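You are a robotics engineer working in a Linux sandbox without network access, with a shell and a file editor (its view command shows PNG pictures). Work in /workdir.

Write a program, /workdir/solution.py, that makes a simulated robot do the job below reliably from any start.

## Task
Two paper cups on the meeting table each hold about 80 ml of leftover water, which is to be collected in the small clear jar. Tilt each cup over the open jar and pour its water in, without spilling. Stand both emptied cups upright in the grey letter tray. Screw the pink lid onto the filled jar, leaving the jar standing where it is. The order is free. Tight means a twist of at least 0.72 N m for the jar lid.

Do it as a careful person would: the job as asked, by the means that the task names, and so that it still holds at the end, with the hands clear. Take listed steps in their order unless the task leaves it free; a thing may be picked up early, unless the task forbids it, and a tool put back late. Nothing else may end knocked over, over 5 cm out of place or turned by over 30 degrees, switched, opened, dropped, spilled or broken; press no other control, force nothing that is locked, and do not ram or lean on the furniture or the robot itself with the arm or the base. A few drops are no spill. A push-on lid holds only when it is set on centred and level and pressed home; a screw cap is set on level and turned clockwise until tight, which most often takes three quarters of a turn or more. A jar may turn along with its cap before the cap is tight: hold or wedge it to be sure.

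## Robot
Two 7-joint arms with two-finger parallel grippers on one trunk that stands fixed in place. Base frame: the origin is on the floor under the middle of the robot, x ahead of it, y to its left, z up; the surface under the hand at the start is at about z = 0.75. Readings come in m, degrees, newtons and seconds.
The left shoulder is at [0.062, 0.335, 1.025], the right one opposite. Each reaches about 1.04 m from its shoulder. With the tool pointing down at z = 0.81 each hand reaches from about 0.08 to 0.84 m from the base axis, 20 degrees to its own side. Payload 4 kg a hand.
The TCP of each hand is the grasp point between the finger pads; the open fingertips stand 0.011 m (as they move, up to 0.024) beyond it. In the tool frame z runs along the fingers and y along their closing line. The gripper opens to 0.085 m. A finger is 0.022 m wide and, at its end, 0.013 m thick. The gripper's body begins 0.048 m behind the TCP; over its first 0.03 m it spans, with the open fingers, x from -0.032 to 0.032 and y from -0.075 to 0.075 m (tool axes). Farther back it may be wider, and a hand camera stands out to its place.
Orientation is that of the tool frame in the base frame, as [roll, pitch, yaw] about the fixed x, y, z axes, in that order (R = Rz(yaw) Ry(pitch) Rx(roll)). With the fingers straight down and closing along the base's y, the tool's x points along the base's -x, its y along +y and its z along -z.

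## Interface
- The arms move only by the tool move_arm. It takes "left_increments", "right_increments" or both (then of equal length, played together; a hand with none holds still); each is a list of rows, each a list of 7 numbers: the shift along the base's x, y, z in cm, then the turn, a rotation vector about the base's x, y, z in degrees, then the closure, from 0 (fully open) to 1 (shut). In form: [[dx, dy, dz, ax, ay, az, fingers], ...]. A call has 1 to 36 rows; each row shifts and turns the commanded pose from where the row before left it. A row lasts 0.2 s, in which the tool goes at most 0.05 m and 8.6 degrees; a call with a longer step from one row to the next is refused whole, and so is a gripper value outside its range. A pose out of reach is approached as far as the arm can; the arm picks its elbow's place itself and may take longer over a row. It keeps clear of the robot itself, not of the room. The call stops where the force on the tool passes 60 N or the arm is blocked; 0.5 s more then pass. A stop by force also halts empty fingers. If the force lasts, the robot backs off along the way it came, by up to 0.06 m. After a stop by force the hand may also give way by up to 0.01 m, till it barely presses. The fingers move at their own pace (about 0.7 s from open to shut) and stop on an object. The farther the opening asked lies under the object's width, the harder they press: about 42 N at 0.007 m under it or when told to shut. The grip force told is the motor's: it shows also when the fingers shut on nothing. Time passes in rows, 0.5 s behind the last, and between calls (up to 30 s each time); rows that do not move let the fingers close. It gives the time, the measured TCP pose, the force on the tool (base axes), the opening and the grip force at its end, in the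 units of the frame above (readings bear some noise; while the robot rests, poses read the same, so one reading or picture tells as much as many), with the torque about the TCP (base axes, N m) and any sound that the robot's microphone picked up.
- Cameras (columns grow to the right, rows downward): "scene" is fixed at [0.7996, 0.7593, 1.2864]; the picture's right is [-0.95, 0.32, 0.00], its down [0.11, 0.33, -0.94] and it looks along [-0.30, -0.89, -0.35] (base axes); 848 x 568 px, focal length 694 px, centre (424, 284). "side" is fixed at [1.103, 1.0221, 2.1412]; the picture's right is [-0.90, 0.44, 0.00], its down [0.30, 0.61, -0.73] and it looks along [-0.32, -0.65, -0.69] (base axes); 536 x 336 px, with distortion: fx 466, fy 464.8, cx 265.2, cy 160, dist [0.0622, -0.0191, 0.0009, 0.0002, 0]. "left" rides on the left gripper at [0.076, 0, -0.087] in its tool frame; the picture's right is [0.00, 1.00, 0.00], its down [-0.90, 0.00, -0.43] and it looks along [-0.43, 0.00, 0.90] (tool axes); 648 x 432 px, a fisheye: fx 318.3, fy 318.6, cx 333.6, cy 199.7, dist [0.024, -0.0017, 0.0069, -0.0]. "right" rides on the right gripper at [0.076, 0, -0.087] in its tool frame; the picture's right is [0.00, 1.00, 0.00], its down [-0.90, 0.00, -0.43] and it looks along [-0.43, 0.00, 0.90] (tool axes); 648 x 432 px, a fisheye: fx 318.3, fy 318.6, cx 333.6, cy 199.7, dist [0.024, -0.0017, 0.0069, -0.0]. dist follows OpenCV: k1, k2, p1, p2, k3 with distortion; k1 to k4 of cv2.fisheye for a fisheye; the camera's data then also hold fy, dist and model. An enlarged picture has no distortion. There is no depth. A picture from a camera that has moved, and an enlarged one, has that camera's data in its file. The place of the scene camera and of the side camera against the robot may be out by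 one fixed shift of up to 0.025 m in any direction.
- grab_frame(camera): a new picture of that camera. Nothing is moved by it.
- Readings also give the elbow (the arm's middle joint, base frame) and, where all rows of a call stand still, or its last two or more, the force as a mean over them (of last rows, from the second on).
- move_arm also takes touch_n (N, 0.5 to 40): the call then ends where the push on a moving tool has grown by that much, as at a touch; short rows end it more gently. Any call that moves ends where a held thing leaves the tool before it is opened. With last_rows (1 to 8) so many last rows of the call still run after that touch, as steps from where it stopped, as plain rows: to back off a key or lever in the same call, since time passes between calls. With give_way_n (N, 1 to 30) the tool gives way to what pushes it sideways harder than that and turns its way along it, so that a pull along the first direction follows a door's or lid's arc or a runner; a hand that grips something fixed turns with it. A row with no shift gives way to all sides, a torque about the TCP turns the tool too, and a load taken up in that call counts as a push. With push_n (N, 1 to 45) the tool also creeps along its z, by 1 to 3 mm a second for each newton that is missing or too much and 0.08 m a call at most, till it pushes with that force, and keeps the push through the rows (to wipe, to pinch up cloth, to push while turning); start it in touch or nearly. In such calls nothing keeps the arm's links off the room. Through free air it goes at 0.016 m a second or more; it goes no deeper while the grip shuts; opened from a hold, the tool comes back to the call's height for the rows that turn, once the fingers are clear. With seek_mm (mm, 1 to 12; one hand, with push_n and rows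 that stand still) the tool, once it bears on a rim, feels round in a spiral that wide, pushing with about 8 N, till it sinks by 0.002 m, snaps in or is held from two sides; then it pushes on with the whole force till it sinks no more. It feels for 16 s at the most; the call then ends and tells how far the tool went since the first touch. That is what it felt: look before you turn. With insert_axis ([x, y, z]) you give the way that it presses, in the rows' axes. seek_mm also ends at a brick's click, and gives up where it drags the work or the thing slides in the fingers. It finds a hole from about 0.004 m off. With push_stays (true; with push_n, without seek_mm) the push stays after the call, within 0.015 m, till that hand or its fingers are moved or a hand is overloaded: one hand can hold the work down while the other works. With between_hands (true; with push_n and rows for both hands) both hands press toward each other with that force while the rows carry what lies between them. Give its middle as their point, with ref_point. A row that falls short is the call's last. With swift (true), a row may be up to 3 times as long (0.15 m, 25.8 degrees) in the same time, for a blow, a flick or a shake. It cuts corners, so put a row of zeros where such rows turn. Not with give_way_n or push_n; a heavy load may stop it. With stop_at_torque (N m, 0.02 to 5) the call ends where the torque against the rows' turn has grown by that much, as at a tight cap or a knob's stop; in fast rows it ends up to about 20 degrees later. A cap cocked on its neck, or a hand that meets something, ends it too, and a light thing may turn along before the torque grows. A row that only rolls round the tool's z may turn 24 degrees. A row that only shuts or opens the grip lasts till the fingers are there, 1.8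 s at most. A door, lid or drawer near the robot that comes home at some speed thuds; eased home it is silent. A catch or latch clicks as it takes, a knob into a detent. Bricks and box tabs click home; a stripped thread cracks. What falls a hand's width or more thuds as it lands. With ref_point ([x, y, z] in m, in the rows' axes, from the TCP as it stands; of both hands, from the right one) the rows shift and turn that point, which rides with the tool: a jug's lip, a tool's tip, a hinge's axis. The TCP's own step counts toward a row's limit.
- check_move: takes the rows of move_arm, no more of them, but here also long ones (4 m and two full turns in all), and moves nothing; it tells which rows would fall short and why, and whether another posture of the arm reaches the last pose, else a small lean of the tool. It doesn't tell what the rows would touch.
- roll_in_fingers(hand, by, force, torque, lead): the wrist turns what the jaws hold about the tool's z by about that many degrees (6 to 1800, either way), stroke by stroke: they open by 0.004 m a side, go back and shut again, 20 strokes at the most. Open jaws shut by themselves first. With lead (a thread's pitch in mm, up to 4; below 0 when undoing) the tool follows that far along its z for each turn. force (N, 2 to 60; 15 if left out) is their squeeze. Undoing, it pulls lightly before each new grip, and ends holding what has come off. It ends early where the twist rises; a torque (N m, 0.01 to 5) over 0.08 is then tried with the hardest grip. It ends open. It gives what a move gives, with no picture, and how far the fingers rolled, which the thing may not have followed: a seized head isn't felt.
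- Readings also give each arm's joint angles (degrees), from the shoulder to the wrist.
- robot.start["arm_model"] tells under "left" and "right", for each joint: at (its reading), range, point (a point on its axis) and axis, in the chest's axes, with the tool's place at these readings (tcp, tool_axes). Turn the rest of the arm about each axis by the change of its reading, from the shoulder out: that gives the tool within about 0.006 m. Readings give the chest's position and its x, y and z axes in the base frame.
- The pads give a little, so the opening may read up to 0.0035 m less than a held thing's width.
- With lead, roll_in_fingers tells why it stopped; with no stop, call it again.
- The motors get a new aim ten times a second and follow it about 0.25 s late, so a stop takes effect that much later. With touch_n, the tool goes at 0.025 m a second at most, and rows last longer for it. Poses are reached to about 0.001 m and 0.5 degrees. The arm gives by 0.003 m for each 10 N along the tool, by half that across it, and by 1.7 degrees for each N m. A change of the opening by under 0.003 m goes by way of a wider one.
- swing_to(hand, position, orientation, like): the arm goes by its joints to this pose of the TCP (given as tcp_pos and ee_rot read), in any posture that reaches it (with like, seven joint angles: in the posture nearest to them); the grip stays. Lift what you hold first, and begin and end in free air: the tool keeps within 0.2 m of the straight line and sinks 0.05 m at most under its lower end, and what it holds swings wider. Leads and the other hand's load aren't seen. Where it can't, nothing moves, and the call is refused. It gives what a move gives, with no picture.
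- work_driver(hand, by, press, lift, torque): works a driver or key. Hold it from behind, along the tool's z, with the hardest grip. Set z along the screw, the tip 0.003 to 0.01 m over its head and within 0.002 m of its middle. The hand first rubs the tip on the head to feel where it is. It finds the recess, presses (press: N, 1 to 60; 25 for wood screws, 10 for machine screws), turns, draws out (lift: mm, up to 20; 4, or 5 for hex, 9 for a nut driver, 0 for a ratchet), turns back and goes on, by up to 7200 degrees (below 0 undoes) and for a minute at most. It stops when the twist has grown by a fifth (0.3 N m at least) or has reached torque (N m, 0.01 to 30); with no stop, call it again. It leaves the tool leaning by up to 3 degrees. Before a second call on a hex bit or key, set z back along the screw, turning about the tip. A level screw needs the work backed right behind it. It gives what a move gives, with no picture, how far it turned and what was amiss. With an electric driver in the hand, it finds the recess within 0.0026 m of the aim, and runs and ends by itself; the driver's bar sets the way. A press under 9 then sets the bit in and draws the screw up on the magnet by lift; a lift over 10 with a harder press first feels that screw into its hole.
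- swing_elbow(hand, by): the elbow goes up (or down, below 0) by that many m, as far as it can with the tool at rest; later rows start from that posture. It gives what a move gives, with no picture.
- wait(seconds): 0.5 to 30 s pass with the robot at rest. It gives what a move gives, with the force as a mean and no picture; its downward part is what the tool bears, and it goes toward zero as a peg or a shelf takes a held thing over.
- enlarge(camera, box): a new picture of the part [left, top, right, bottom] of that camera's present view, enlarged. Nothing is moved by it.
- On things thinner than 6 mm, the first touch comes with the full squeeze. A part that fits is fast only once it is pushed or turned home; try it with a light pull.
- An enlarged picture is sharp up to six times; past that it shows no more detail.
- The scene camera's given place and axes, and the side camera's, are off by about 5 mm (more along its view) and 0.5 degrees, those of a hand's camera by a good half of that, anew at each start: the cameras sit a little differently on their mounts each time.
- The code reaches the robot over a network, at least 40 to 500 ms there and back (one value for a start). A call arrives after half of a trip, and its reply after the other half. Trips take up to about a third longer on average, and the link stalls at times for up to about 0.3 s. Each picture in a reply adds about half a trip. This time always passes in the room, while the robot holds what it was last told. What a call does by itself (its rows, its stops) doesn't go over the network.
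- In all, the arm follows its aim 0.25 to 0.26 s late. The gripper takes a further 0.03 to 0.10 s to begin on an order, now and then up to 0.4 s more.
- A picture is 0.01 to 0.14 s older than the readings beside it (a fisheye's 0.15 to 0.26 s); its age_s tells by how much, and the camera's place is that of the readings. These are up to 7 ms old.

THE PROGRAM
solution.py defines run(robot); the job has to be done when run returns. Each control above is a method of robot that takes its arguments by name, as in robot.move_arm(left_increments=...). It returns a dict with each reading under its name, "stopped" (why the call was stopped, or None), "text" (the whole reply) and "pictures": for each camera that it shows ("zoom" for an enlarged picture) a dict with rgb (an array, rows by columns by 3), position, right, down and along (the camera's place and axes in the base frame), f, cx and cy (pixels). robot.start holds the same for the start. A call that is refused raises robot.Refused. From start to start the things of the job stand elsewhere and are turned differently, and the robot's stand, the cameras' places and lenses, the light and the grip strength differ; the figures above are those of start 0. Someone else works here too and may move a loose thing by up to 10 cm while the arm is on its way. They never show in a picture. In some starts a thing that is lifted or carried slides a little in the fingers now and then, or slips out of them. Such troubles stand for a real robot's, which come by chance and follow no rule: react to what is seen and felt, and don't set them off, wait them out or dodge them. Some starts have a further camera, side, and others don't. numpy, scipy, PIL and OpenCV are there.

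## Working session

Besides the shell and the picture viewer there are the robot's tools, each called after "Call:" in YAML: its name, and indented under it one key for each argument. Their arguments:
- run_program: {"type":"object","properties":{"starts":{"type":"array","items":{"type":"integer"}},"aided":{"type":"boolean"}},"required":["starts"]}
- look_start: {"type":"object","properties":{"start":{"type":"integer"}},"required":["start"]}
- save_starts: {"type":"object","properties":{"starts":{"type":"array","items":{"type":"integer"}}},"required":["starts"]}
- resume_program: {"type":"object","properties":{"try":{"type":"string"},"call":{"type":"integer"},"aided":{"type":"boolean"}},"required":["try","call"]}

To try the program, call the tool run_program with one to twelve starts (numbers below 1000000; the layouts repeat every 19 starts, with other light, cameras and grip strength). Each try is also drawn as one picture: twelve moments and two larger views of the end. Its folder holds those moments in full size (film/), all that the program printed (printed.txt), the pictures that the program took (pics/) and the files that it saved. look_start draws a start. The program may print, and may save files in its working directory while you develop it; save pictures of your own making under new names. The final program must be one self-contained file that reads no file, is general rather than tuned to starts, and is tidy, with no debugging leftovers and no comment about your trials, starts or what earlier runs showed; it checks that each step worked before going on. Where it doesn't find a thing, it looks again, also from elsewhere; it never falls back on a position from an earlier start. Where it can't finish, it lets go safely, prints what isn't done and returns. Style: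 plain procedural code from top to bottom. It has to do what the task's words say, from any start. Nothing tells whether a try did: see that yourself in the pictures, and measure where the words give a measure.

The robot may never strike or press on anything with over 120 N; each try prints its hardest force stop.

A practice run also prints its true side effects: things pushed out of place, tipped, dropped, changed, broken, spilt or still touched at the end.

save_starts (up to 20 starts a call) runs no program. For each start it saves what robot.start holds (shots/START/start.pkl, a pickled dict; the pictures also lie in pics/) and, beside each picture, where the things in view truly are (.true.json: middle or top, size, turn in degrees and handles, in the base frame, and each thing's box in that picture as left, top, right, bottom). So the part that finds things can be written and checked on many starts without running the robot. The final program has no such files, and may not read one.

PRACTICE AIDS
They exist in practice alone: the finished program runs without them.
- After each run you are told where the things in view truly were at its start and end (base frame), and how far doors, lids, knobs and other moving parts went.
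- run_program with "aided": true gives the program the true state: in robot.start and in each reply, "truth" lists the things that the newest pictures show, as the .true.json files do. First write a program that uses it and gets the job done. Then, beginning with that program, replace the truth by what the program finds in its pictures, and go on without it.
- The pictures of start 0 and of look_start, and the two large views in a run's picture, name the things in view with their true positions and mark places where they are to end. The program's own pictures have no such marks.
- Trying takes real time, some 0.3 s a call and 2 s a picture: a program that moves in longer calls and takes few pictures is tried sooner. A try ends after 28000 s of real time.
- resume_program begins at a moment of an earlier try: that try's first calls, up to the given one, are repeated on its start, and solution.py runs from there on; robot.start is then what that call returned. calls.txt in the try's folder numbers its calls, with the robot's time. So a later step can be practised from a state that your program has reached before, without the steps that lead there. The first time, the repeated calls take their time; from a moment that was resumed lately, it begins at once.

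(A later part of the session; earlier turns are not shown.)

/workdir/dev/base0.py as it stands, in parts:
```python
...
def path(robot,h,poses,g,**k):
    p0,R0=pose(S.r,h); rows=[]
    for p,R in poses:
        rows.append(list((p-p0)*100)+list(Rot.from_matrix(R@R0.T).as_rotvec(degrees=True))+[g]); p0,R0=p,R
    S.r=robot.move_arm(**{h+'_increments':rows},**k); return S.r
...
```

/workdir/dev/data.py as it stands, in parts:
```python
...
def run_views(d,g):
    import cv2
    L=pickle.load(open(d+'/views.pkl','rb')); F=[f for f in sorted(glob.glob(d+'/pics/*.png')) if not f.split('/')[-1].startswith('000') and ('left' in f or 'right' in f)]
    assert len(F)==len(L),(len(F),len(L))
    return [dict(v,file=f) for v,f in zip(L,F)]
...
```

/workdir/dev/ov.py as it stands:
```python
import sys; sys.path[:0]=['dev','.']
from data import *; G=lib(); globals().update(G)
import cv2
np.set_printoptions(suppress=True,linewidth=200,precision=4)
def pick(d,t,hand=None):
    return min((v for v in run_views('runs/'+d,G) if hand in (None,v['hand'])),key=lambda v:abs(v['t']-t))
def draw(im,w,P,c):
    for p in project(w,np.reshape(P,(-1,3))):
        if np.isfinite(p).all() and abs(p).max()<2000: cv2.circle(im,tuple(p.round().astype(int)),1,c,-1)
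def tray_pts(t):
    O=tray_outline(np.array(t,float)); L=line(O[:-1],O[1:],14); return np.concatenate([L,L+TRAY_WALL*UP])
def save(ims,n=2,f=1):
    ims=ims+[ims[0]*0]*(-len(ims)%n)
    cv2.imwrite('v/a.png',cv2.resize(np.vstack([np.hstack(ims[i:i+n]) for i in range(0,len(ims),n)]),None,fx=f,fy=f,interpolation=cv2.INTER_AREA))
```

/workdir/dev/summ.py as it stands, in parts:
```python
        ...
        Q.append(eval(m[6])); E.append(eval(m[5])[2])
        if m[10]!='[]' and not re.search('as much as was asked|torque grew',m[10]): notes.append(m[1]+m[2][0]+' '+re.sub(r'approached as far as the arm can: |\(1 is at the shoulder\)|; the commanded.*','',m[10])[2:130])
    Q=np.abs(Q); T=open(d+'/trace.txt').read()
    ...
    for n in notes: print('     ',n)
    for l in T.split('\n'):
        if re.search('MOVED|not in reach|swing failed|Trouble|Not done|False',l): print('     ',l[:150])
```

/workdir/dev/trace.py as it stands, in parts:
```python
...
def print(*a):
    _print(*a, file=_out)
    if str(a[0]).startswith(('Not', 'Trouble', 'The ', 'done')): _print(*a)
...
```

```bash
cd /workdir; python dev/summ.py runs/016_*
```

```text
016_start100 elbow 0.9713 q3567 [104. 145.  88. 153.] w 0.6 1.03 ahead 1..1 up -3..1 lean 13..14 fit 0.45 F 4.2..6.4 lid ['[  0.1  -0.4 -25.5]']  [('266', '1.08')]
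         track lid 0.12 False
         track lid 0.12 False
         track jar 0.0 False
         track lid 0.0 False
         track jar 0.04 False
         track lid 0.0 False
         track lid 0.08 False
         track lid 0.12 False
         track jar 0.14 False
         track cup 0.27 False
         track lid 0.14 False
         track jar 0.11 False
         track lid 0.12 False
         track cup 0.14 False
         track cup 0.11 False
         track cup 0.35 False
016_start101 elbow 0.9955 q3567 [ 98. 161.  85. 166.] w 0.75 -0.02 -0.02 ahead -0..26 up -5..26 lean -1..16 fit 0.30 F 4.6..5.7 lid []  []
      335.5r the right upper arm leant on something, up to 57 N', 'hardest press of base, trunk or arm so far: 55 N', 'stops so far: 1', 'sto
      336.4l hardest press of base, trunk or arm so far: 55 N', 'stops so far: 1']
      337.7l hardest press of base, trunk or arm so far: 55 N', 'stops so far: 1']
      345.1r hardest press of base, trunk or arm so far: 55 N', 'stops so far: 1']
      350.6r hardest press of base, trunk or arm so far: 55 N', 'stops so far: 1']
      356.0r hardest press of base, trunk or arm so far: 55 N', 'stops so far: 1']
      360.2r hardest press of base, trunk or arm so far: 55 N', 'stops so far: 1']
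      363.5r hardest press of base, trunk or arm so far: 55 N', 'stops so far: 1']
      365.8r hardest press of base, trunk or arm so far: 55 N', 'stops so far: 1']
      372.1r hardest press of base, trunk or arm so far: 55 N', 'stops so far: 1']
      380.4r hardest press of base, trunk or arm so far: 55 N', 'stops so far: 1']
      392.8l hardest press of base, trunk or arm so far: 55 N', 'stops so far: 1']
      396.8l hardest press of base, trunk or arm so far: 55 N', 'stops so far: 1']
      400.4l hardest press of base, trunk or arm so far: 55 N', 'stops so far: 1']
      401.5l hardest press of base, trunk or arm so far: 55 N', 'stops so far: 1']
      403.2l hardest press of base, trunk or arm so far: 55 N', 'stops so far: 1']
      406.2l hardest press of base, trunk or arm so far: 55 N', 'stops so far: 1']
      411.4l hardest press of base, trunk or arm so far: 55 N', 'stops so far: 1']
      416.1l hardest press of base, trunk or arm so far: 55 N', 'stops so far: 1']
      420.1l hardest press of base, trunk or arm so far: 55 N', 'stops so far: 1']
      425.9l hardest press of base, trunk or arm so far: 55 N', 'stops so far: 1']
      433.6l hardest press of base, trunk or arm so far: 55 N', 'stops so far: 1']
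      442.1l hardest press of base, trunk or arm so far: 55 N', 'stops so far: 1']
      447.6l hardest press of base, trunk or arm so far: 55 N', 'stops so far: 1']
      451.7l hardest press of base, trunk or arm so far: 55 N', 'stops so far: 1']
      454.7l hardest press of base, trunk or arm so far: 55 N', 'stops so far: 1']
      458.1l hardest press of base, trunk or arm so far: 55 N', 'stops so far: 1']
      463.8l hardest press of base, trunk or arm so far: 55 N', 'stops so far: 1']
      471.4l hardest press of base, trunk or arm so far: 55 N', 'stops so far: 1']
      479.8l hardest press of base, trunk or arm so far: 55 N', 'stops so far: 1']
      485.4l hardest press of base, trunk or arm so far: 55 N', 'stops so far: 1']
      494.2l hardest press of base, trunk or arm so far: 55 N', 'stops so far: 1']
      497.7l hardest press of base, trunk or arm so far: 55 N', 'stops so far: 1']
      503.0l hardest press of base, trunk or arm so far: 55 N', 'stops so far: 1']
      507.4l hardest press of base, trunk or arm so far: 55 N', 'stops so far: 1']
      510.7l hardest press of base, trunk or arm so far: 55 N', 'stops so far: 1']
      513.0l hardest press of base, trunk or arm so far: 55 N', 'stops so far: 1']
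      519.6l hardest press of base, trunk or arm so far: 55 N', 'stops so far: 1']
      527.9l hardest press of base, trunk or arm so far: 55 N', 'stops so far: 1']
      532.6l hardest press of base, trunk or arm so far: 55 N', 'stops so far: 1']
      540.9l hardest press of base, trunk or arm so far: 55 N', 'stops so far: 1']
      542.2l hardest press of base, trunk or arm so far: 55 N', 'stops so far: 1']
      543.3l hardest press of base, trunk or arm so far: 55 N', 'stops so far: 1']
      546.4l hardest press of base, trunk or arm so far: 55 N', 'stops so far: 1']
      554.2l hardest press of base, trunk or arm so far: 55 N', 'stops so far: 1']
      555.1r hardest press of base, trunk or arm so far: 55 N', 'stops so far: 1']
      556.4r hardest press of base, trunk or arm so far: 55 N', 'stops so far: 1']
      561.1l hardest press of base, trunk or arm so far: 55 N', 'stops so far: 1']
      569.4l hardest press of base, trunk or arm so far: 55 N', 'stops so far: 1']
      570.7l hardest press of base, trunk or arm so far: 55 N', 'stops so far: 1']
      571.8l hardest press of base, trunk or arm so far: 55 N', 'stops so far: 1']
      574.9l hardest press of base, trunk or arm so far: 55 N', 'stops so far: 1']
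      582.7l hardest press of base, trunk or arm so far: 55 N', 'stops so far: 1']
      583.6r hardest press of base, trunk or arm so far: 55 N', 'stops so far: 1']
      584.9r hardest press of base, trunk or arm so far: 55 N', 'stops so far: 1']
      589.6l hardest press of base, trunk or arm so far: 55 N', 'stops so far: 1']
      597.9l hardest press of base, trunk or arm so far: 55 N', 'stops so far: 1']
      599.2l hardest press of base, trunk or arm so far: 55 N', 'stops so far: 1']
      600.5l hardest press of base, trunk or arm so far: 55 N', 'stops so far: 1']
      603.6l hardest press of base, trunk or arm so far: 55 N', 'stops so far: 1']
      611.4l hardest press of base, trunk or arm so far: 55 N', 'stops so far: 1']
      612.3r hardest press of base, trunk or arm so far: 55 N', 'stops so far: 1']
      613.6r hardest press of base, trunk or arm so far: 55 N', 'stops so far: 1']
      618.3l hardest press of base, trunk or arm so far: 55 N', 'stops so far: 1']
      626.6l hardest press of base, trunk or arm so far: 55 N', 'stops so far: 1']
      628.0l hardest press of base, trunk or arm so far: 55 N', 'stops so far: 1']
      629.0l hardest press of base, trunk or arm so far: 55 N', 'stops so far: 1']
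      632.1l hardest press of base, trunk or arm so far: 55 N', 'stops so far: 1']
      639.9l hardest press of base, trunk or arm so far: 55 N', 'stops so far: 1']
      640.8r hardest press of base, trunk or arm so far: 55 N', 'stops so far: 1']
      642.1r hardest press of base, trunk or arm so far: 55 N', 'stops so far: 1']
      646.8l hardest press of base, trunk or arm so far: 55 N', 'stops so far: 1']
      655.1l hardest press of base, trunk or arm so far: 55 N', 'stops so far: 1']
      656.6l hardest press of base, trunk or arm so far: 55 N', 'stops so far: 1']
      657.9l hardest press of base, trunk or arm so far: 55 N', 'stops so far: 1']
      661.0l hardest press of base, trunk or arm so far: 55 N', 'stops so far: 1']
      668.8l hardest press of base, trunk or arm so far: 55 N', 'stops so far: 1']
      669.7r hardest press of base, trunk or arm so far: 55 N', 'stops so far: 1']
      671.0r hardest press of base, trunk or arm so far: 55 N', 'stops so far: 1']
         track jar 0.05 False
         track lid 0.08 False
         track cup 0.0 False
         track lid 0.19 False
         track lid 0.0 False
         track cup 0.0 False
         track lid 0.0 False
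         track jar 0.0 False
         track lid 0.01 False
         track lid 0.13 False
      Trouble: the right arm stopped: stopped in row 14 (right hand): the arm was blocked (upper arm on something outside); the commanded pose is now the me
         track jar 0.09 False
         track jar 0.0 False
         track cup 0.25 False
         track lid 0.0 False
         track jar 0.0 False
         track lid 0.09 False
      Trouble: the left arm finds no way
      Trouble: the left arm finds no way
      Trouble: the left arm finds no way
      Trouble: the left arm finds no way
      Trouble: the left arm finds no way
      Not done: the lid isn't tight on the jar
016_start102 elbow 0.8581 q3567 [120. 174.  85. 157.] w 0.81 0.76 ahead 2..5 up -5..-2 lean 12..13 fit 0.46 F 3.6..5.9 lid ['[ -0.4  -0.6 -22.5]']  [('267', '1.1')]
      221.2r stopped in row 3 (right hand): the held thing left the tool
         track jar 0.12 False
         track lid 0.11 False
         not in reach [   0.52   -0.2     0.91  -23.71   13.24 -112.43] [68.0, 53.7, -6.3, 83.5, 117.3, 53.8, -138.4]
         track cup 0.0 False
         track lid 0.2 False
         track cup 0.0 False
         track jar 0.01 False
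         track cup 0.0 False
         track jar 0.02 False
         track lid 0.07 False
         track cup 0.31 False
         track jar 0.0 False
         MOVED cup [0.888 0.049] [0.869 0.054]
      289.3 as_planned False [('cup', array([0.7997, 0.1779])), ('cup', array([0.8693, 0.0544])), ('cup', array([0.7997, 0.1779]))]
         track cup 0.0 False
         track cup 0.21 False
         track cup 0.05 False
016_start103 elbow 1.0553 q3567 [ 54. 144.  85. 129.] w 0.83 0.86 ahead -1..29 up -20..41 lean -1..18 fit 0.26 F 5.1..9.6 lid ['[ -1.2  -0.4 -23.5]']  [('281', '1.23')]
      230.5r stopped in row 2 (right hand): the held thing left the tool
      232.2r stopped in row 4 (right hand): the held thing left the tool
         track jar 0.08 False
         track lid 0.07 False
         track cup 0.0 False
         track lid 0.19 False
         track jar 0.0 False
         track jar 0.03 False
         track cup 0.0 False
         track jar 0.03 False
         track lid 0.04 False
      Trouble: the cup sits badly in the fingers
         track jar 0.07 False
         track lid 0.0 False
         track jar 0.08 False
         track lid 0.0 False
         track jar 0.06 False
         track lid 0.03 False
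         track jar 0.05 False
         track lid 0.0 False
         track jar 0.04 False
         track lid 0.0 False
         track jar 0.05 False
         track lid 0.0 False
         track jar 0.08 False
         track lid 0.0 False
         track jar 0.05 False
         track lid 0.0 False
      Trouble: no free place was found for the cup
         track jar 0.03 False
         track lid 0.0 False
         track jar 0.06 False
         track lid 0.0 False
         track jar 0.08 False
         track lid 0.04 False
         track jar 0.04 False
         track lid 0.0 False
         track jar 0.06 False
         track lid 0.0 False
         track jar 0.11 False
         track lid 0.0 False
         track jar 0.06 False
         track lid 0.0 False
         track jar 0.06 False
         track lid 0.0 False
      Trouble: no free place was found for the cup
         track jar 0.05 False
         track lid 0.0 False
         track jar 0.11 False
         track lid 0.0 False
         track jar 0.07 False
         track lid 0.0 False
         track jar 0.1 False
         track lid 0.0 False
         track jar 0.06 False
         track lid 0.0 False
         track jar 0.1 False
         track lid 0.0 False
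         track jar 0.06 False
         track lid 0.0 False
         track jar 0.07 False
         track lid 0.0 False
      Trouble: no free place was found for the cup
         track jar 0.09 False
         track lid 0.06 False
         track cup 0.28 False
         track cup 0.25 False
         track cup 0.33 False
016_start104 elbow 1.0399 q3567 [ 31. 144.  96. 142.] w 0.91 1.05 ahead -2..3 up -6..7 lean 13..15 fit 0.45 F 5.5..8.4 lid ['[ -2.5  -0.1 -23.1]'] seek [('267', '1.06')]
      357.9l the left tool went since the first touch: [-0.0016, -0.003, -0.0083]', 'stopped in row 1 (left hand): it sank and bears again, o
         track jar 0.04 False
         track lid 0.0 False
         track cup 0.0 False
         track lid 0.08 False
         track jar 0.0 False
         track cup 0.0 False
         track lid 0.0 False
         track jar 0.03 False
         track cup 0.0 False
         track lid 0.0 False
         track jar 0.04 False
         track lid 0.1 False
         track lid 0.08 False
         track jar 0.0 False
         track cup 0.31 False
         track lid 0.0 False
         track jar 0.03 False
         track lid 0.0 False
         track cup 0.13 False
         track cup 0.09 False
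016_start105 elbow 0.9667 q3567 [104. 144.  85. 133.] w 0.72 0.87 ahead -0..3 up -5..-1 lean 12..14 fit 0.35 F 4.2..6.2 lid ['[ -1.1   0.1 -23.3]']  [('277', '1.2')]
         track jar 0.05 False
         track lid 0.0 False
         track cup 0.11 False
         track lid 0.08 False
         track jar 0.0 False
         track cup 0.0 False
         track jar 0.0 False
         track cup 0.0 False
         track jar 0.03 False
         track lid 0.0 False
         track lid 0.11 False
         track jar 0.0 False
         track cup 0.28 False
         track lid 0.0 False
         track jar 0.05 False
         track lid 0.0 False
         track jar 0.02 False
         track cup 0.03 False
016_start106 elbow 1.0769 q3567 [ 51. 145.  85. 134.] w 0.66 0.81 ahead 3..4 up -3..0 lean 12..14 fit 0.49 F 4.0..6.2 lid ['[ -1.6  -0.2 -22.1]']  [('282', '1.14')]
      101.4r stopped in row 2 (right hand): the held thing left the tool
      391.5r right hand out of reach, row 1 (row 1: the arm can't take that pose from this posture; short by 0.0 m and 3.0 degrees)"]
         track jar 0.15 False
         track jar 0.0 False
         track cup 0.26 False
         track lid 0.0 False
         track jar 0.0 False
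         track lid 0.0 False
         track cup 0.15 False
         track lid 0.1 False
         track cup 0.34 False
         track cup 0.03 False
         track cup 0.0 False
         track cup 0.21 False
016_start107 elbow 1.1174 q3567 [ 21. 145.  85.  95.] w  ahead -4..5 up -21..0 lean 9..38 fit 0.15 F 7.0..7.7 lid []  []
      110.4r heard: crack']
         track jar 0.09 False
         track lid 0.0 False
         track cup 0.07 False
         track lid 0.19 False
016_start108 elbow 0.9698 q3567 [ 94. 175.  85. 160.] w 0.67 0.61 ahead 2..24 up -20..44 lean -7..14 fit 0.26 F 4.3..8.2 lid ['[ -1.1   0.  -23.4]'] seek [('271', '1.14')]
      313.8r the right upper arm leant on something, up to 14 N']
      316.6r the right upper arm leant on something, up to 64 N', 'hardest press of base, trunk or arm so far: 63 N', 'stops so far: 1', 'sto
      323.1r the right upper arm leant on something, up to 66 N', 'hardest press of base, trunk or arm so far: 66 N', 'stops so far: 1']
      330.0r hardest press of base, trunk or arm so far: 66 N', 'stops so far: 1']
      334.5r the right upper arm leant on something, up to 54 N', 'hardest press of base, trunk or arm so far: 66 N', 'stops so far: 2', 'sto
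      340.6r hardest press of base, trunk or arm so far: 66 N', 'stops so far: 2']
      348.9r hardest press of base, trunk or arm so far: 66 N', 'stops so far: 2']
      354.8r hardest press of base, trunk or arm so far: 66 N', 'stops so far: 2']
      359.7r hardest press of base, trunk or arm so far: 66 N', 'stops so far: 2']
      363.3r hardest press of base, trunk or arm so far: 66 N', 'stops so far: 2']
      365.7r hardest press of base, trunk or arm so far: 66 N', 'stops so far: 2']
      374.9r hardest press of base, trunk or arm so far: 66 N', 'stops so far: 2']
      387.7r hardest press of base, trunk or arm so far: 66 N', 'stops so far: 2']
      398.0l hardest press of base, trunk or arm so far: 66 N', 'stops so far: 2']
      403.0l hardest press of base, trunk or arm so far: 66 N', 'stops so far: 2']
      407.3l hardest press of base, trunk or arm so far: 66 N', 'stops so far: 2']
      408.9l hardest press of base, trunk or arm so far: 66 N', 'stops so far: 2']
      411.0l hardest press of base, trunk or arm so far: 66 N', 'stops so far: 2']
      414.7l hardest press of base, trunk or arm so far: 66 N', 'stops so far: 2']
      434.0l hardest press of base, trunk or arm so far: 66 N', 'stops so far: 2']
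      438.8l hardest press of base, trunk or arm so far: 66 N', 'stops so far: 2']
      444.9l hardest press of base, trunk or arm so far: 66 N', 'stops so far: 2']
      450.5l hardest press of base, trunk or arm so far: 66 N', 'stops so far: 2']
      454.2l hardest press of base, trunk or arm so far: 66 N', 'stops so far: 2']
      456.8l hardest press of base, trunk or arm so far: 66 N', 'stops so far: 2']
      464.5l hardest press of base, trunk or arm so far: 66 N', 'stops so far: 2']
      472.3l hardest press of base, trunk or arm so far: 66 N', 'stops so far: 2']
      482.6r hardest press of base, trunk or arm so far: 66 N', 'stops so far: 2']
      487.8r hardest press of base, trunk or arm so far: 66 N', 'stops so far: 2']
      492.1r hardest press of base, trunk or arm so far: 66 N', 'stops so far: 2']
      493.6r hardest press of base, trunk or arm so far: 66 N', 'stops so far: 2']
      495.5r hardest press of base, trunk or arm so far: 66 N', 'stops so far: 2']
      499.3r hardest press of base, trunk or arm so far: 66 N', 'stops so far: 2']
      507.6r hardest press of base, trunk or arm so far: 66 N', 'stops so far: 2']
      510.8r hardest press of base, trunk or arm so far: 66 N', 'stops so far: 2']
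      515.6r hardest press of base, trunk or arm so far: 66 N', 'stops so far: 2']
      522.8r hardest press of base, trunk or arm so far: 66 N', 'stops so far: 2']
      531.1r hardest press of base, trunk or arm so far: 66 N', 'stops so far: 2']
      540.3r hardest press of base, trunk or arm so far: 66 N', 'stops so far: 2']
      546.5r hardest press of base, trunk or arm so far: 66 N', 'stops so far: 2']
      556.3r hardest press of base, trunk or arm so far: 66 N', 'stops so far: 2']
      561.3r hardest press of base, trunk or arm so far: 66 N', 'stops so far: 2']
      567.4r hardest press of base, trunk or arm so far: 66 N', 'stops so far: 2']
      572.6r hardest press of base, trunk or arm so far: 66 N', 'stops so far: 2']
      576.2r hardest press of base, trunk or arm so far: 66 N', 'stops so far: 2']
      578.9r hardest press of base, trunk or arm so far: 66 N', 'stops so far: 2']
      586.0r hardest press of base, trunk or arm so far: 66 N', 'stops so far: 2']
      593.9r hardest press of base, trunk or arm so far: 66 N', 'stops so far: 2']
      599.0l hardest press of base, trunk or arm so far: 66 N', 'stops so far: 2']
      612.0l hardest press of base, trunk or arm so far: 66 N', 'stops so far: 2']
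      617.2l hardest press of base, trunk or arm so far: 66 N', 'stops so far: 2']
      620.6l hardest press of base, trunk or arm so far: 66 N', 'stops so far: 2']
      622.7l hardest press of base, trunk or arm so far: 66 N', 'stops so far: 2']
      624.8l hardest press of base, trunk or arm so far: 66 N', 'stops so far: 2']
      631.2l hardest press of base, trunk or arm so far: 66 N', 'stops so far: 2']
      638.3r hardest press of base, trunk or arm so far: 66 N', 'stops so far: 2']
      643.5r hardest press of base, trunk or arm so far: 66 N', 'stops so far: 2']
      647.6r hardest press of base, trunk or arm so far: 66 N', 'stops so far: 2']
      650.1r hardest press of base, trunk or arm so far: 66 N', 'stops so far: 2']
      652.0r hardest press of base, trunk or arm so far: 66 N', 'stops so far: 2']
      655.9l hardest press of base, trunk or arm so far: 66 N', 'stops so far: 2']
      658.8l hardest press of base, trunk or arm so far: 66 N', 'stops so far: 2']
      668.4l the left tool went since the first touch: [-0.0022, -0.0032, -0.0083]', 'hardest press of base, trunk or arm so far: 66 N', 'sto
      669.8l hardest press of base, trunk or arm so far: 66 N', 'stops so far: 2']
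      671.5l hardest press of base, trunk or arm so far: 66 N', 'stops so far: 2']
      674.0l hardest press of base, trunk or arm so far: 66 N', 'stops so far: 2']
      676.1l hardest press of base, trunk or arm so far: 66 N', 'stops so far: 2']
      681.7l hardest press of base, trunk or arm so far: 66 N', 'stops so far: 2']
      683.1l hardest press of base, trunk or arm so far: 66 N', 'stops so far: 2']
      688.9l hardest press of base, trunk or arm so far: 66 N', 'stops so far: 2']
      690.8l hardest press of base, trunk or arm so far: 66 N', 'stops so far: 2']
      696.6l hardest press of base, trunk or arm so far: 66 N', 'stops so far: 2']
      698.9l hardest press of base, trunk or arm so far: 66 N', 'stops so far: 2']
      704.8l hardest press of base, trunk or arm so far: 66 N', 'stops so far: 2']
      706.7l hardest press of base, trunk or arm so far: 66 N', 'stops so far: 2']
      710.6l hardest press of base, trunk or arm so far: 66 N', 'stops so far: 2']
      712.4l hardest press of base, trunk or arm so far: 66 N', 'stops so far: 2']
      714.2l hardest press of base, trunk or arm so far: 66 N', 'stops so far: 2']
      716.2l hardest press of base, trunk or arm so far: 66 N', 'stops so far: 2']
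      717.5l hardest press of base, trunk or arm so far: 66 N', 'stops so far: 2']
      720.2l hardest press of base, trunk or arm so far: 66 N', 'stops so far: 2']
      721.6l hardest press of base, trunk or arm so far: 66 N', 'stops so far: 2']
      727.1l hardest press of base, trunk or arm so far: 66 N', 'stops so far: 2']
      735.0l hardest press of base, trunk or arm so far: 66 N', 'stops so far: 2']
      736.4r hardest press of base, trunk or arm so far: 66 N', 'stops so far: 2']
      740.0r hardest press of base, trunk or arm so far: 66 N', 'stops so far: 2']
      742.8r hardest press of base, trunk or arm so far: 66 N', 'stops so far: 2']
      747.8r hardest press of base, trunk or arm so far: 66 N', 'stops so far: 2']
      755.5r hardest press of base, trunk or arm so far: 66 N', 'stops so far: 2']
         track lid 0.14 False
         track lid 0.06 False
         track jar 0.07 False
         track cup 0.0 False
         track lid 0.0 False
         track jar 0.05 False
         track cup 0.0 False
         track lid 0.0 False
         track jar 0.0 False
         track cup 0.18 False
         track lid 0.0 False
         track jar 0.0 False
         track cup 0.18 False
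         track lid 0.0 False
         track jar 0.0 False
         track cup 0.18 False
         track lid 0.0 False
      Trouble: the right arm finds no way
         track jar 0.27 False
         track lid 0.02 False
         track jar 0.14 False
         track lid 0.0 False
         track lid 0.07 False
         track lid 0.16 False
         track jar 0.07 False
         track lid 0.01 False
         track jar 0.23 False
         track lid 0.14 False
         track cup 0.17 False
         track lid 0.08 False
         track jar 0.09 False
         track cup 0.32 False
         track lid 0.0 False
         track jar 0.09 False
         track cup 0.26 False
         track lid 0.04 False
         track cup 0.27 False
         track cup 0.0 False
         track cup 0.39 False
016_start109 elbow 0.9766 q3567 [104. 145.  85. 163.] w 0.97 0.68 ahead 1..6 up -10..-0 lean 12..19 fit 0.31 F 3.0..7.1 lid ['[ -0.3  -0.4 -24.4]'] seek [('278', '1.23')]
      176.0l stopped in row 1 (left hand): the held thing left the tool
      246.2l stopped in row 1 (left hand): the held thing left the tool
      473.6r the right tool went since the first touch: [0.0001, -0.0041, -0.0001]']
      538.9r right hand out of reach, row 1 (row 1: the arm can't take that pose from this posture; short by 0.0 m and 4.0 degrees)"]
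         track jar 0.03 False
         track lid 0.06 False
         track lid 0.13 False
         track jar 0.04 False
         track lid 0.0 False
      Trouble: the left arm stopped: stopped in row 1 (left hand): the held thing left the tool; the commanded pose is now the measured one
      Trouble: the left arm finds no way
         track lid 0.0 False
         track lid 0.12 False
         track jar 0.07 False
         track cup 0.3 False
         track jar 0.08 False
         track cup 0.28 False
         track lid 0.0 False
         track jar 0.07 False
         track jar 0.05 False
         track lid 0.09 False
      374.0 as_planned False [('cup', array([0.9823, 0.1323])), ('cup', array([ 0.9884, -0.0154])), ('cup', array([0.9823, 0.1323]))]
         track cup 0.14 False
         track cup 0.1 False
016_start110 elbow 0.8785 q3567 [111. 164. 106. 168.] w 0.7 0.75 ahead 1..4 up -4..-1 lean 12..13 fit 0.41 F 5.7..6.8 lid ['[  0.9   0.7 -23. ]']  [('287', '1.2')]
      457.7l left hand out of reach, row 1 (row 1: the arm can't take that pose from this posture; short by 0.0 m and 3.0 degrees)"]
         track jar 0.07 False
         track lid 0.11 False
         track cup 0.0 False
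         track lid 0.19 False
         track jar 0.03 False
         track lid 0.12 False
         track lid 0.2 False
         track cup 0.27 False
         track cup 0.26 False
         track lid 0.04 False
         track cup 0.07 False
016_start111 elbow 1.0525 q3567 [ 99. 152.  90. 173.] w 0.66 0.81 ahead 1..3 up -3..-0 lean 12..14 fit 0.51 F 5.9..7.0 lid ['[ -1.2   0.5 -22.8]'] seek [('281', '1.07')]
      452.8l the left tool went since the first touch: [-0.0028, 0.0022, 0.0]']
         track jar 0.06 False
         track lid 0.04 False
         track lid 0.07 False
         track jar 0.05 False
         track lid 0.0 False
         track jar 0.14 False
         track cup 0.0 False
         track lid 0.05 False
         track jar 0.0 False
         track cup 0.13 False
         track lid 0.0 False
         track cup 0.27 False
         track lid 0.09 False
         track jar 0.0 False
         track cup 0.28 False
         track lid 0.0 False
         track jar 0.0 False
         track lid 0.04 False
         track cup 0.04 False
         track cup 0.17 False
```

```bash
cd /workdir && grep -v '   track' runs/016_start107/trace.txt | cut -c1-200; tail -12 runs/016_start107/moves.txt | cut -c1-250
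```

```text
search jar [ 0.675 -0.   ] 0.71
search lid [ 0.57  -0.101] 0.85
search cup [ 0.775 -0.319] 0.69
search cup [0.75  0.293] 0.63
search tray [  0.987  -0.071 252.449] 0.65
78.3 survey done
found [('jar', array([ 0.675, -0.   ])), ('cup', array([ 0.775, -0.319])), ('cup', array([0.75 , 0.293])), ('tray', array([  0.987,  -0.071, 252.449])), ('lid', array([ 0.57 , -0.101]))] [-0.08235563 
tray True [  0.9847  -0.0726 252.6963]
88.0 plan right [ 0.75  0.29  0.81 42.4  14.    0.  ] effort 0.3 best 0.3
94.3 as_planned True [('cup', array([0.7474, 0.2929]))]
106.6 hold right [  4.7  -0.3 -11. ] lean 9.4 fit 0.52 grip 0.0688 7.1
110.4 hold right [0. 0. 0.] lean 14.0 fit 0.15 grip 0.0697 7.4
110.4 plan right [  0.68   0.03   0.91  10.62  14.   112.98] effort 0.2 best 0.2
117.9 as_planned True [('jar', array([0.6748, 0.0004]))]
124.6 hold right [0. 0. 0.] lean 14.0 fit 0.19 grip 0.0697 7.0
128.3 hold right [ -3.7   0.7 -20.9] lean 37.9 fit 0.21 grip 0.0697 7.7
78.3 right 12 rows [0.4443, -0.4603, 1.2307] elbow [0.0545, -0.3266, 1.4461] [-60.5, -0.5, -0.4, 101.4, 119.7, -84.7, -80.6] F [-0.2, 0.1, -0.2] 0.0852 0.0 []
88.0 right 27 rows [0.7942, -0.1261, 0.9706] elbow [0.3359, -0.2533, 1.3328] [16.9, 43.1, 2.7, 101.3, 2.4, -34.5, -3.2] F [0.2, 0.3, -0.4] 0.0852 0.1 []
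94.3 right 20 rows [0.6899, 0.2382, 0.97] elbow [0.3217, -0.1226, 1.2775] [39.5, 53.3, -3.8, 84.5, -0.2, -33.9, 3.4] F [0.2, -0.6, -0.5] 0.0852 0.1 []
99.2 right 8 rows [0.6895, 0.2376, 0.8443] elbow [0.3591, -0.0851, 1.1901] [40.2, 67.1, -2.5, 82.4, 0.9, -45.6, 2.1] F [1.0, -0.6, -0.4] 0.0852 0.0 []
103.1 right 12 rows [0.7465, 0.2926, 0.8147] elbow [0.3735, -0.0648, 1.1174] [41.0, 77.3, -2.2, 59.3, 0.9, -32.7, 1.8] F [-0.6, 0.3, -1.2] 0.0852 0.1 []
104.3 right 1 rows [0.7468, 0.2925, 0.816] elbow [0.3718, -0.0653, 1.119] [40.9, 77.1, -2.3, 59.3, 0.9, -32.1, 1.7] F [-0.9, -0.6, 2.8] 0.0679 9.3 []
106.6 right 5 rows [0.7468, 0.2925, 0.8354] elbow [0.3718, -0.0671, 1.1332] [40.8, 75.0, -2.5, 60.5, 0.9, -31.5, 1.7] F [1.0, -0.4, -0.9] 0.0688 7.1 []
110.4 right 8 rows [0.7472, 0.2925, 0.9708] elbow [0.3435, -0.0924, 1.226] [40.9, 61.5, -2.4, 63.5, -0.2, -20.9, 2.4] F [-0.1, 0.3, -0.3] 0.0697 7.4 ['heard: crack']
114.9 right 12 rows [0.6659, 0.0762, 0.9714] elbow [0.211, -0.0555, 1.3073] [61.9, 47.6, 20.7, 102.6, -48.0, -42.5, 11.8] F [0.5, -0.4, -0.7] 0.0697 6.3 []
117.9 right 11 rows [0.6667, 0.0758, 0.9609] elbow [0.2492, -0.0837, 1.3075] [53.3, 47.7, 7.9, 102.6, -47.0, -49.7, -23.7] F [-0.7, 0.3, -0.7] 0.0697 7.0 []
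121.8 right 6 rows [0.6656, 0.0765, 0.8863] elbow [0.2788, -0.0529, 1.2536] [52.7, 57.1, 6.7, 101.7, -43.6, -56.1, -30.6] F [0.0, 0.4, -0.9] 0.0697 7.0 []
128.3 right 7 rows [0.6691, 0.0737, 0.8801] elbow [0.297, -0.0642, 1.2482] [49.5, 57.8, 2.4, 101.2, -43.2, -58.5, -42.5] F [0.0, -0.3, -0.3] 0.0697 7.7 []
```

```bash
cd /workdir && python - <<'E'
s=open('dev/summ.py').read()
s=s.replace("        if m[10]!='[]' and","        note=re.sub(r\"'(hardest press|stops so far)[^']*',? ?\",'',m[10])\n        if note!='[]' and not re.search('left the tool|short by 0.0 m|since the first touch',note) and").replace("'',m[10])[2:130]","'',note)[2:100]")
s=s.replace("|False',l): print('     ',l[:150])","',l) and l!=last: print('     ',l[:130]); last=l").replace("    for l in T.split","    last=0\n    for l in T.split")
open('dev/summ.py','w').write(s)
E
cat > dev/sheet.py <<'E'
import sys; sys.path[:0]=['dev','.']
from ov import *
# sheet.py run t0 t1 [hand] [scale]
d,t0,t1=sys.argv[1],float(sys.argv[2]),float(sys.argv[3]); hand=sys.argv[4] if len(sys.argv)>4 else None
V=[v for v in run_views('runs/'+d,G) if t0<=v['t']<=t1 and hand in (None,'-',v['hand'])][:12]
ims=[]
for v in V:
    im=cv2.imread(v['file']); cv2.putText(im,f"{v['t']} {v['hand']} F{v['force']}",(10,420),0,.8,(0,0,255),2); ims.append(im)
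n=3 if len(ims)>4 else 2
save(ims,n,float(sys.argv[5]) if len(sys.argv)>5 else .7)
E
python dev/sheet.py 016_start107 99 130 right
```

```text
(no output)
```

View /workdir/v/a.png

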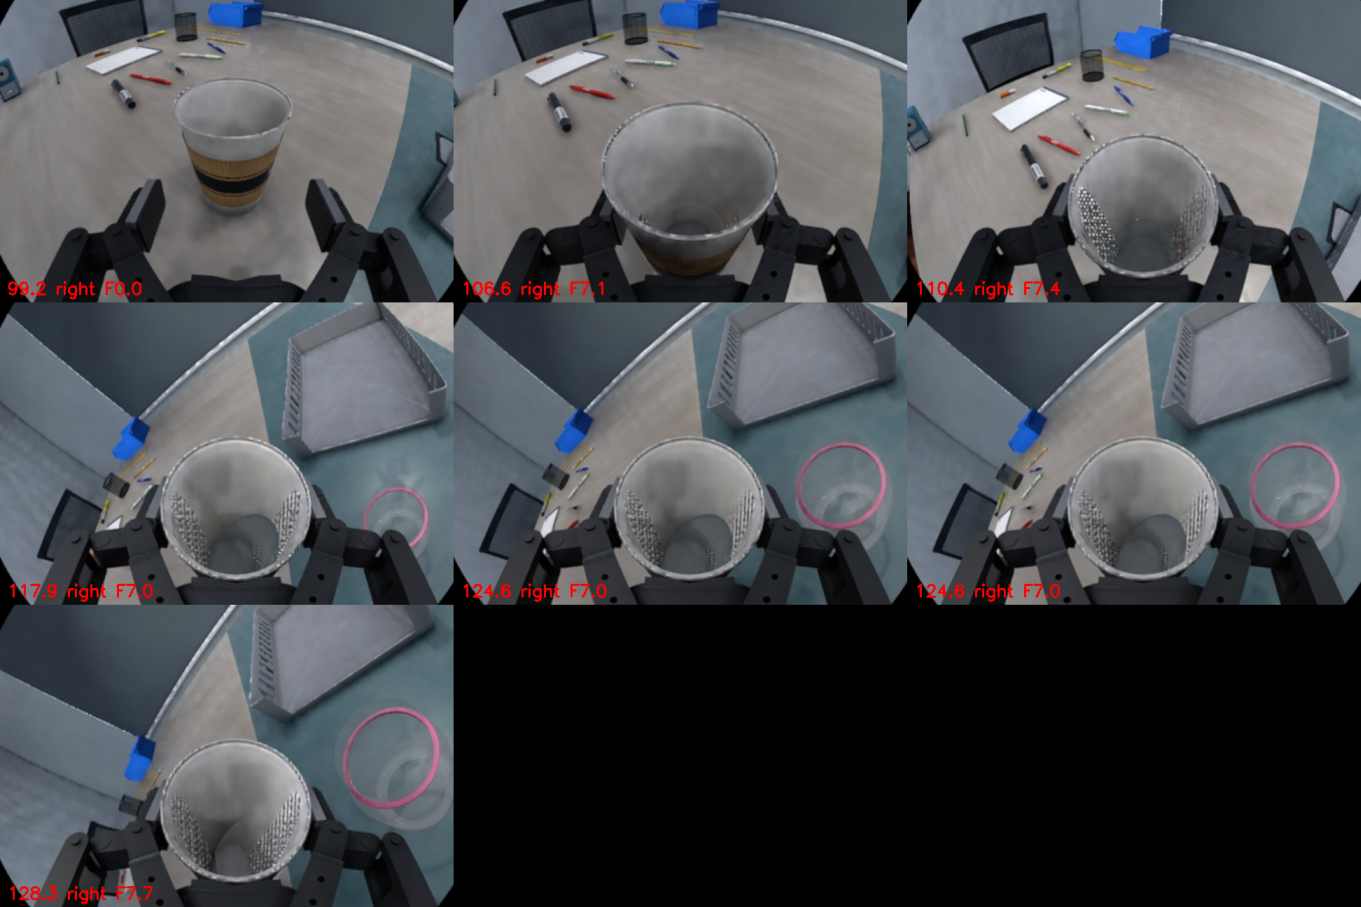

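```bash
cd /workdir && for s in 101 103 108 109; do echo == $s; grep -E 'hold |weight|Trouble|STOP|ELBOW' runs/016_start$s/trace.txt | grep -v 'lid hold' | cut -c1-110 | awk 'NR<=30' | sed 's/hold //; s/  */ /g'; done | head -130
```

```text
== 101
98.3 right [ 0.2 0.2 -1.9] lean 15.9 fit 0.32 grip 0.0693 4.9
101.4 right [ 0.3 -0.5 -1.7] lean 16.0 fit 0.39 grip 0.0693 5.3
117.1 right [ 0.4 -0.1 -2.1] lean 14.0 fit 0.38 grip 0.0693 5.2
120.3 right [ 0.7 -0.5 -1. ] lean 12.9 fit 0.4 grip 0.0693 5.7
weight 0.75
142.0 right [ 0.2 -0.3 -1.4] lean 14.0 fit 0.37 grip 0.0693 5.4
163.9 right [15.1 0.1 25.5] lean -0.8 fit 0.35 grip 0.0693 5.3
163.9 right [18.7 -0.4 24.9] lean -1.0 fit 0.33 grip 0.0693 5.3
181.3 right [ 0.1 -1. -0.1] lean 13.4 fit 0.38 grip 0.0693 4.9
181.3 right [ 0. -1. -0.3] lean 13.8 fit 0.38 grip 0.0693 4.9
200.3 right [26.5 1.8 22.6] lean -0.3 fit 0.3 grip 0.0693 4.9
200.3 right [26. 0.8 22.6] lean -0.6 fit 0.31 grip 0.0693 4.9
219.1 right [ 0. -0.9 -0.4] lean 13.8 fit 0.38 grip 0.0693 4.7
219.1 right [ 0.2 -1.2 -0.4] lean 13.5 fit 0.39 grip 0.0693 4.7
239.3 right [ 0. -1. -0.4] lean 13.8 fit 0.39 grip 0.0693 4.8
244.6 right [-0.2 -1. 0.1] lean 13.7 fit 0.4 grip 0.0693 5.3
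247.8 STOP right stopped in row 9 (right hand): the force on the tool changed by as much as was asked; the [ 
284.6 ELBOW {'hand': 'right', 'by': 0.3226437023752762} [0.2274, -0.0421, 1.2807] [0.5964, -0.3392, 0.9697] No
295.9 right [ 1.7 -0.5 -0.5] lean 13.2 fit 0.47 grip 0.0693 5.0
298.9 right [ 1.8 0.1 -0.5] lean 13.1 fit 0.48 grip 0.0693 5.5
307.7 ELBOW {'hand': 'right', 'by': 0.2088621337852874} [0.4112, -0.5472, 1.1054] [0.6304, 0.0207, 0.9709] Non
317.3 right [ 1.4 -1.4 -1.8] lean 13.4 fit 0.4 grip 0.0693 5.1
320.4 right [ 1.4 -1.1 -1.7] lean 13.6 fit 0.48 grip 0.0693 5.3
335.5 STOP right stopped in row 14 (right hand): the arm was blocked (upper arm on something outside); the [ 
Trouble: the right arm stopped: stopped in row 14 (right hand): the arm was blocked (upper arm on something ou
337.7 right [ 2.2 -0.3 -1.9] lean 12.5 fit 0.41 grip 0.0693 5.4
347.8 ELBOW {'hand': 'right', 'by': 0.12826348082582295} [0.33, -0.4682, 1.3145] [0.6648, -0.2161, 0.9705] Non
350.6 right [ 1.4 -1. -1.4] lean 13.7 fit 0.39 grip 0.0693 4.6
356.0 right [ 1.2 -0.7 -1. ] lean 13.9 fit 0.4 grip 0.0693 5.3
359.1 STOP right stopped in row 9 (right hand): the force on the tool changed by as much as was asked; the [ 
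== 103
108.0 left [-0.6 -0.2 -0.8] lean 13.5 fit 0.41 grip 0.0689 6.4
111.4 left [-0.6 -0.3 -1.2] lean 13.5 fit 0.46 grip 0.0689 6.5
126.7 left [-0.6 0. -1.5] lean 13.3 fit 0.57 grip 0.0689 6.9
130.2 left [-0.6 0.3 -1.5] lean 13.2 fit 0.5 grip 0.0689 6.9
weight 0.83
152.4 left [-0.6 -0.2 -1.1] lean 13.5 fit 0.44 grip 0.0693 6.5
174.2 left [-0.7 -0.3 -0.7] lean 13.5 fit 0.37 grip 0.0693 6.0
179.8 left [-0.9 -0.2 -0.6] lean 13.8 fit 0.41 grip 0.0693 6.6
183.3 STOP left stopped in row 9 (left hand): the force on the tool changed by as much as was asked; the c [ 
233.2 right [25. -1. 33.6] lean 5.8 fit 0.49 grip 0.0688 9.6
236.4 right [12.7 -0.9 24.1] lean -0.7 fit 0.39 grip 0.0688 7.7
Trouble: the cup sits badly in the fingers
239.6 right [11.9 -1.6 24.3] lean -0.7 fit 0.39 grip 0.0688 7.8
249.3 right [ 6.7 -0.6 33.4] lean 3.0 fit 0.43 grip 0.0688 7.5
249.3 right [ 9.2 1.8 32.2] lean 4.1 fit 0.48 grip 0.0688 7.5
259.9 right [ 8.6 -1. 39. ] lean 8.2 fit 0.43 grip 0.0688 8.1
259.9 right [10.1 0.2 38.9] lean 8.1 fit 0.44 grip 0.0688 8.1
270.5 right [ 3.5 -0.8 -18.3] lean 11.6 fit 0.43 grip 0.0688 8.1
270.5 right [ 3.5 -0.8 -17.9] lean 11.6 fit 0.43 grip 0.0688 8.1
280.5 right [25.1 -0.8 21.6] lean -0.7 fit 0.4 grip 0.0688 8.5
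280.5 right [24.7 -1.4 21.6] lean -0.7 fit 0.38 grip 0.0688 8.5
290.9 right [ 8.1 2.1 32.2] lean 4.5 fit 0.46 grip 0.0688 7.8
290.9 right [ 8.9 1.8 32.1] lean 4.5 fit 0.46 grip 0.0688 7.8
301.5 right [ 0.5 -0.5 40.4] lean 8.5 fit 0.43 grip 0.0688 7.5
301.5 right [ 0.9 -0.6 40.3] lean 8.4 fit 0.46 grip 0.0688 7.5
311.9 right [ 4.2 -0.8 -19.5] lean 12.7 fit 0.56 grip 0.0688 7.6
311.9 right [ 4.6 -0.3 -19.7] lean 12.8 fit 0.56 grip 0.0688 7.6
321.2 right [ 7.9 2.2 27.9] lean 1.3 fit 0.48 grip 0.0688 8.2
Trouble: no free place was found for the cup
321.2 right [14.6 -0.6 27.3] lean -0.2 fit 0.42 grip 0.0688 8.2
== 108
96.8 ELBOW {'hand': 'right', 'by': 0.04652992203477169} [0.2711, -0.1453, 1.3377] [0.7291, -0.1555, 0.9697] No
117.2 right [ 2.1 0.2 -1.9] lean 13.7 fit 0.44 grip 0.0697 4.3
121.0 right [ 2.3 -0.1 -2.4] lean 13.4 fit 0.49 grip 0.0697 4.4
137.4 right [ 1.8 0.2 -1.2] lean 13.5 fit 0.47 grip 0.0697 4.8
141.9 right [ 2.1 0.5 -2.2] lean 13.9 fit 0.45 grip 0.0697 4.8
weight 0.67
165.6 right [ 1.9 -1.1 -1.2] lean 13.4 fit 0.54 grip 0.0699 4.8
187.7 right [17.7 0.2 40.9] lean 6.0 fit 0.33 grip 0.0698 8.2
187.7 right [17.7 0.3 41. ] lean 6.2 fit 0.31 grip 0.0698 8.2
207.6 right [14. -0. 44.4] lean 8.5 fit 0.34 grip 0.0698 7.6
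211.8 STOP right stopped in row 11 (right hand): the force on the tool changed by as much as was asked; the [ 
211.8 right [ 4. -0.6 -19.5] lean 8.4 fit 0.47 grip 0.0693 8.1
234.6 ELBOW {'hand': 'right', 'by': 0.06040011456933381} [0.431, -0.1949, 1.1704] [1.0132, -0.2486, 0.9712] No
239.0 right [ 6.3 0.9 32.7] lean 0.5 fit 0.26 grip 0.0693 7.2
239.0 right [ 6.1 1.1 32.7] lean 0.5 fit 0.26 grip 0.0693 7.2
261.2 right [ 4.5 -0.5 -20. ] lean 8.5 fit 0.44 grip 0.0693 7.5
261.2 right [ 4.5 -0.4 -20. ] lean 8.8 fit 0.46 grip 0.0693 7.5
282.8 right [24.1 1.8 17. ] lean -6.7 fit 0.26 grip 0.0694 7.2
282.8 right [23.9 1.6 17. ] lean -7.0 fit 0.27 grip 0.0694 7.2
Trouble: the right arm finds no way
297.2 right [ 4.3 0. -19.4] lean 8.3 fit 0.51 grip 0.0694 8.2
309.1 ELBOW {'hand': 'right', 'by': 0.29945114414927565} [0.4629, -0.4577, 1.0458] [0.6104, 0.1313, 0.9709] No
313.8 right [ 4. -0.1 -19. ] lean 8.1 fit 0.49 grip 0.0694 7.8
316.6 STOP right stopped in row 4 (right hand): the arm was blocked (upper arm on something outside); the c [ 
316.6 right [ 2.6 -0.1 -14.4] lean 10.1 fit 0.45 grip 0.0694 7.6
325.6 ELBOW {'hand': 'right', 'by': 0.2794913704856562} [0.4769, -0.3151, 1.0813] [0.604, 0.2692, 0.9679] None
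330.0 right [ 4.1 -0.4 -19.6] lean 8.4 fit 0.46 grip 0.0694 8.2
334.5 STOP right stopped in row 9 (right hand): the arm was blocked (upper arm on something outside); the c [ 
334.5 right [ 2.9 -0. -15. ] lean 10.1 fit 0.43 grip 0.0697 7.2
344.3 ELBOW {'hand': 'right', 'by': 0.23745493331642797} [0.3293, -0.1044, 1.2561] [0.6933, 0.2284, 0.9704] No
== 109
109.8 left [ 4.7 0.1 -3.2] lean 13.3 fit 0.6 grip 0.069 6.0
113.2 left [ 5.1 -0.1 -5.9] lean 13.4 fit 0.51 grip 0.0695 5.9
129.6 left [ 4.5 -0.3 -4.7] lean 13.1 fit 0.46 grip 0.0689 7.0
133.4 left [ 5.5 -0.4 -7.3] lean 12.3 fit 0.46 grip 0.0689 7.1
weight 0.97
156.2 left [ 4.4 -0.8 -4.8] lean 13.3 fit 0.6 grip 0.0689 7.1
176.0 STOP left stopped in row 1 (left hand): the held thing left the tool; the commanded pose is now the [ 
Trouble: the left arm stopped: stopped in row 1 (left hand): the held thing left the tool; the commanded pose 
Trouble: the left arm finds no way
234.9 ELBOW {'hand': 'left', 'by': 0.2808568833346685} [0.2245, 0.0093, 1.2395] [0.631, 0.362, 0.9708] None
248.1 left [ 4.6 -0.3 -9.5] lean 12.0 fit 0.41 grip 0.0689 3.5
251.4 left [ 1.2 -0.2 -0.5] lean 13.4 fit 0.42 grip 0.0689 3.8
265.3 ELBOW {'hand': 'left', 'by': 0.2948328870860072} [0.2825, 0.0653, 1.2699] [0.7541, -0.1518, 0.9696] None
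275.2 left [ 4. -0.6 -4.1] lean 17.3 fit 0.31 grip 0.0689 3.9
279.2 left [ 2.7 -0.7 -4.2] lean 12.6 fit 0.47 grip 0.0689 4.1
weight 0.68
302.6 left [ 4.2 -0.1 -4. ] lean 17.0 fit 0.44 grip 0.0689 3.0
316.5 left [ 2.9 -0.8 -3.2] lean 16.9 fit 0.36 grip 0.0689 3.5
322.2 left [ 1.3 -0.5 -0.5] lean 13.6 fit 0.5 grip 0.0689 3.5
322.2 left [ 1.2 -0.1 -3.5] lean 18.7 fit 0.34 grip 0.0689 3.5
334.2 left [ 0.9 -0.8 -0.1] lean 13.5 fit 0.52 grip 0.0689 4.0
334.2 left [ 0.9 -0.6 -0.2] lean 13.7 fit 0.49 grip 0.0689 4.0
345.3 left [ 1.5 -0. -3.7] lean 18.3 fit 0.34 grip 0.0689 3.4
345.3 left [ 1.3 -0.3 -0.6] lean 13.8 fit 0.5 grip 0.0689 3.4
357.1 left [ 1.1 -0.6 -0.5] lean 13.7 fit 0.54 grip 0.0689 4.2
362.8 left [ 1. -0.5 -0.1] lean 13.5 fit 0.52 grip 0.0689 3.7
366.8 STOP left stopped in row 11 (left hand): the force on the tool changed by as much as was asked; the [ 
455.5 STOP right stopped in row 11 (right hand): the force on the tool changed by as much as was asked; the [ 
527.9 STOP right stopped in row 6 (right hand): the torque grew by the amount asked; the commanded pose is [ 
```

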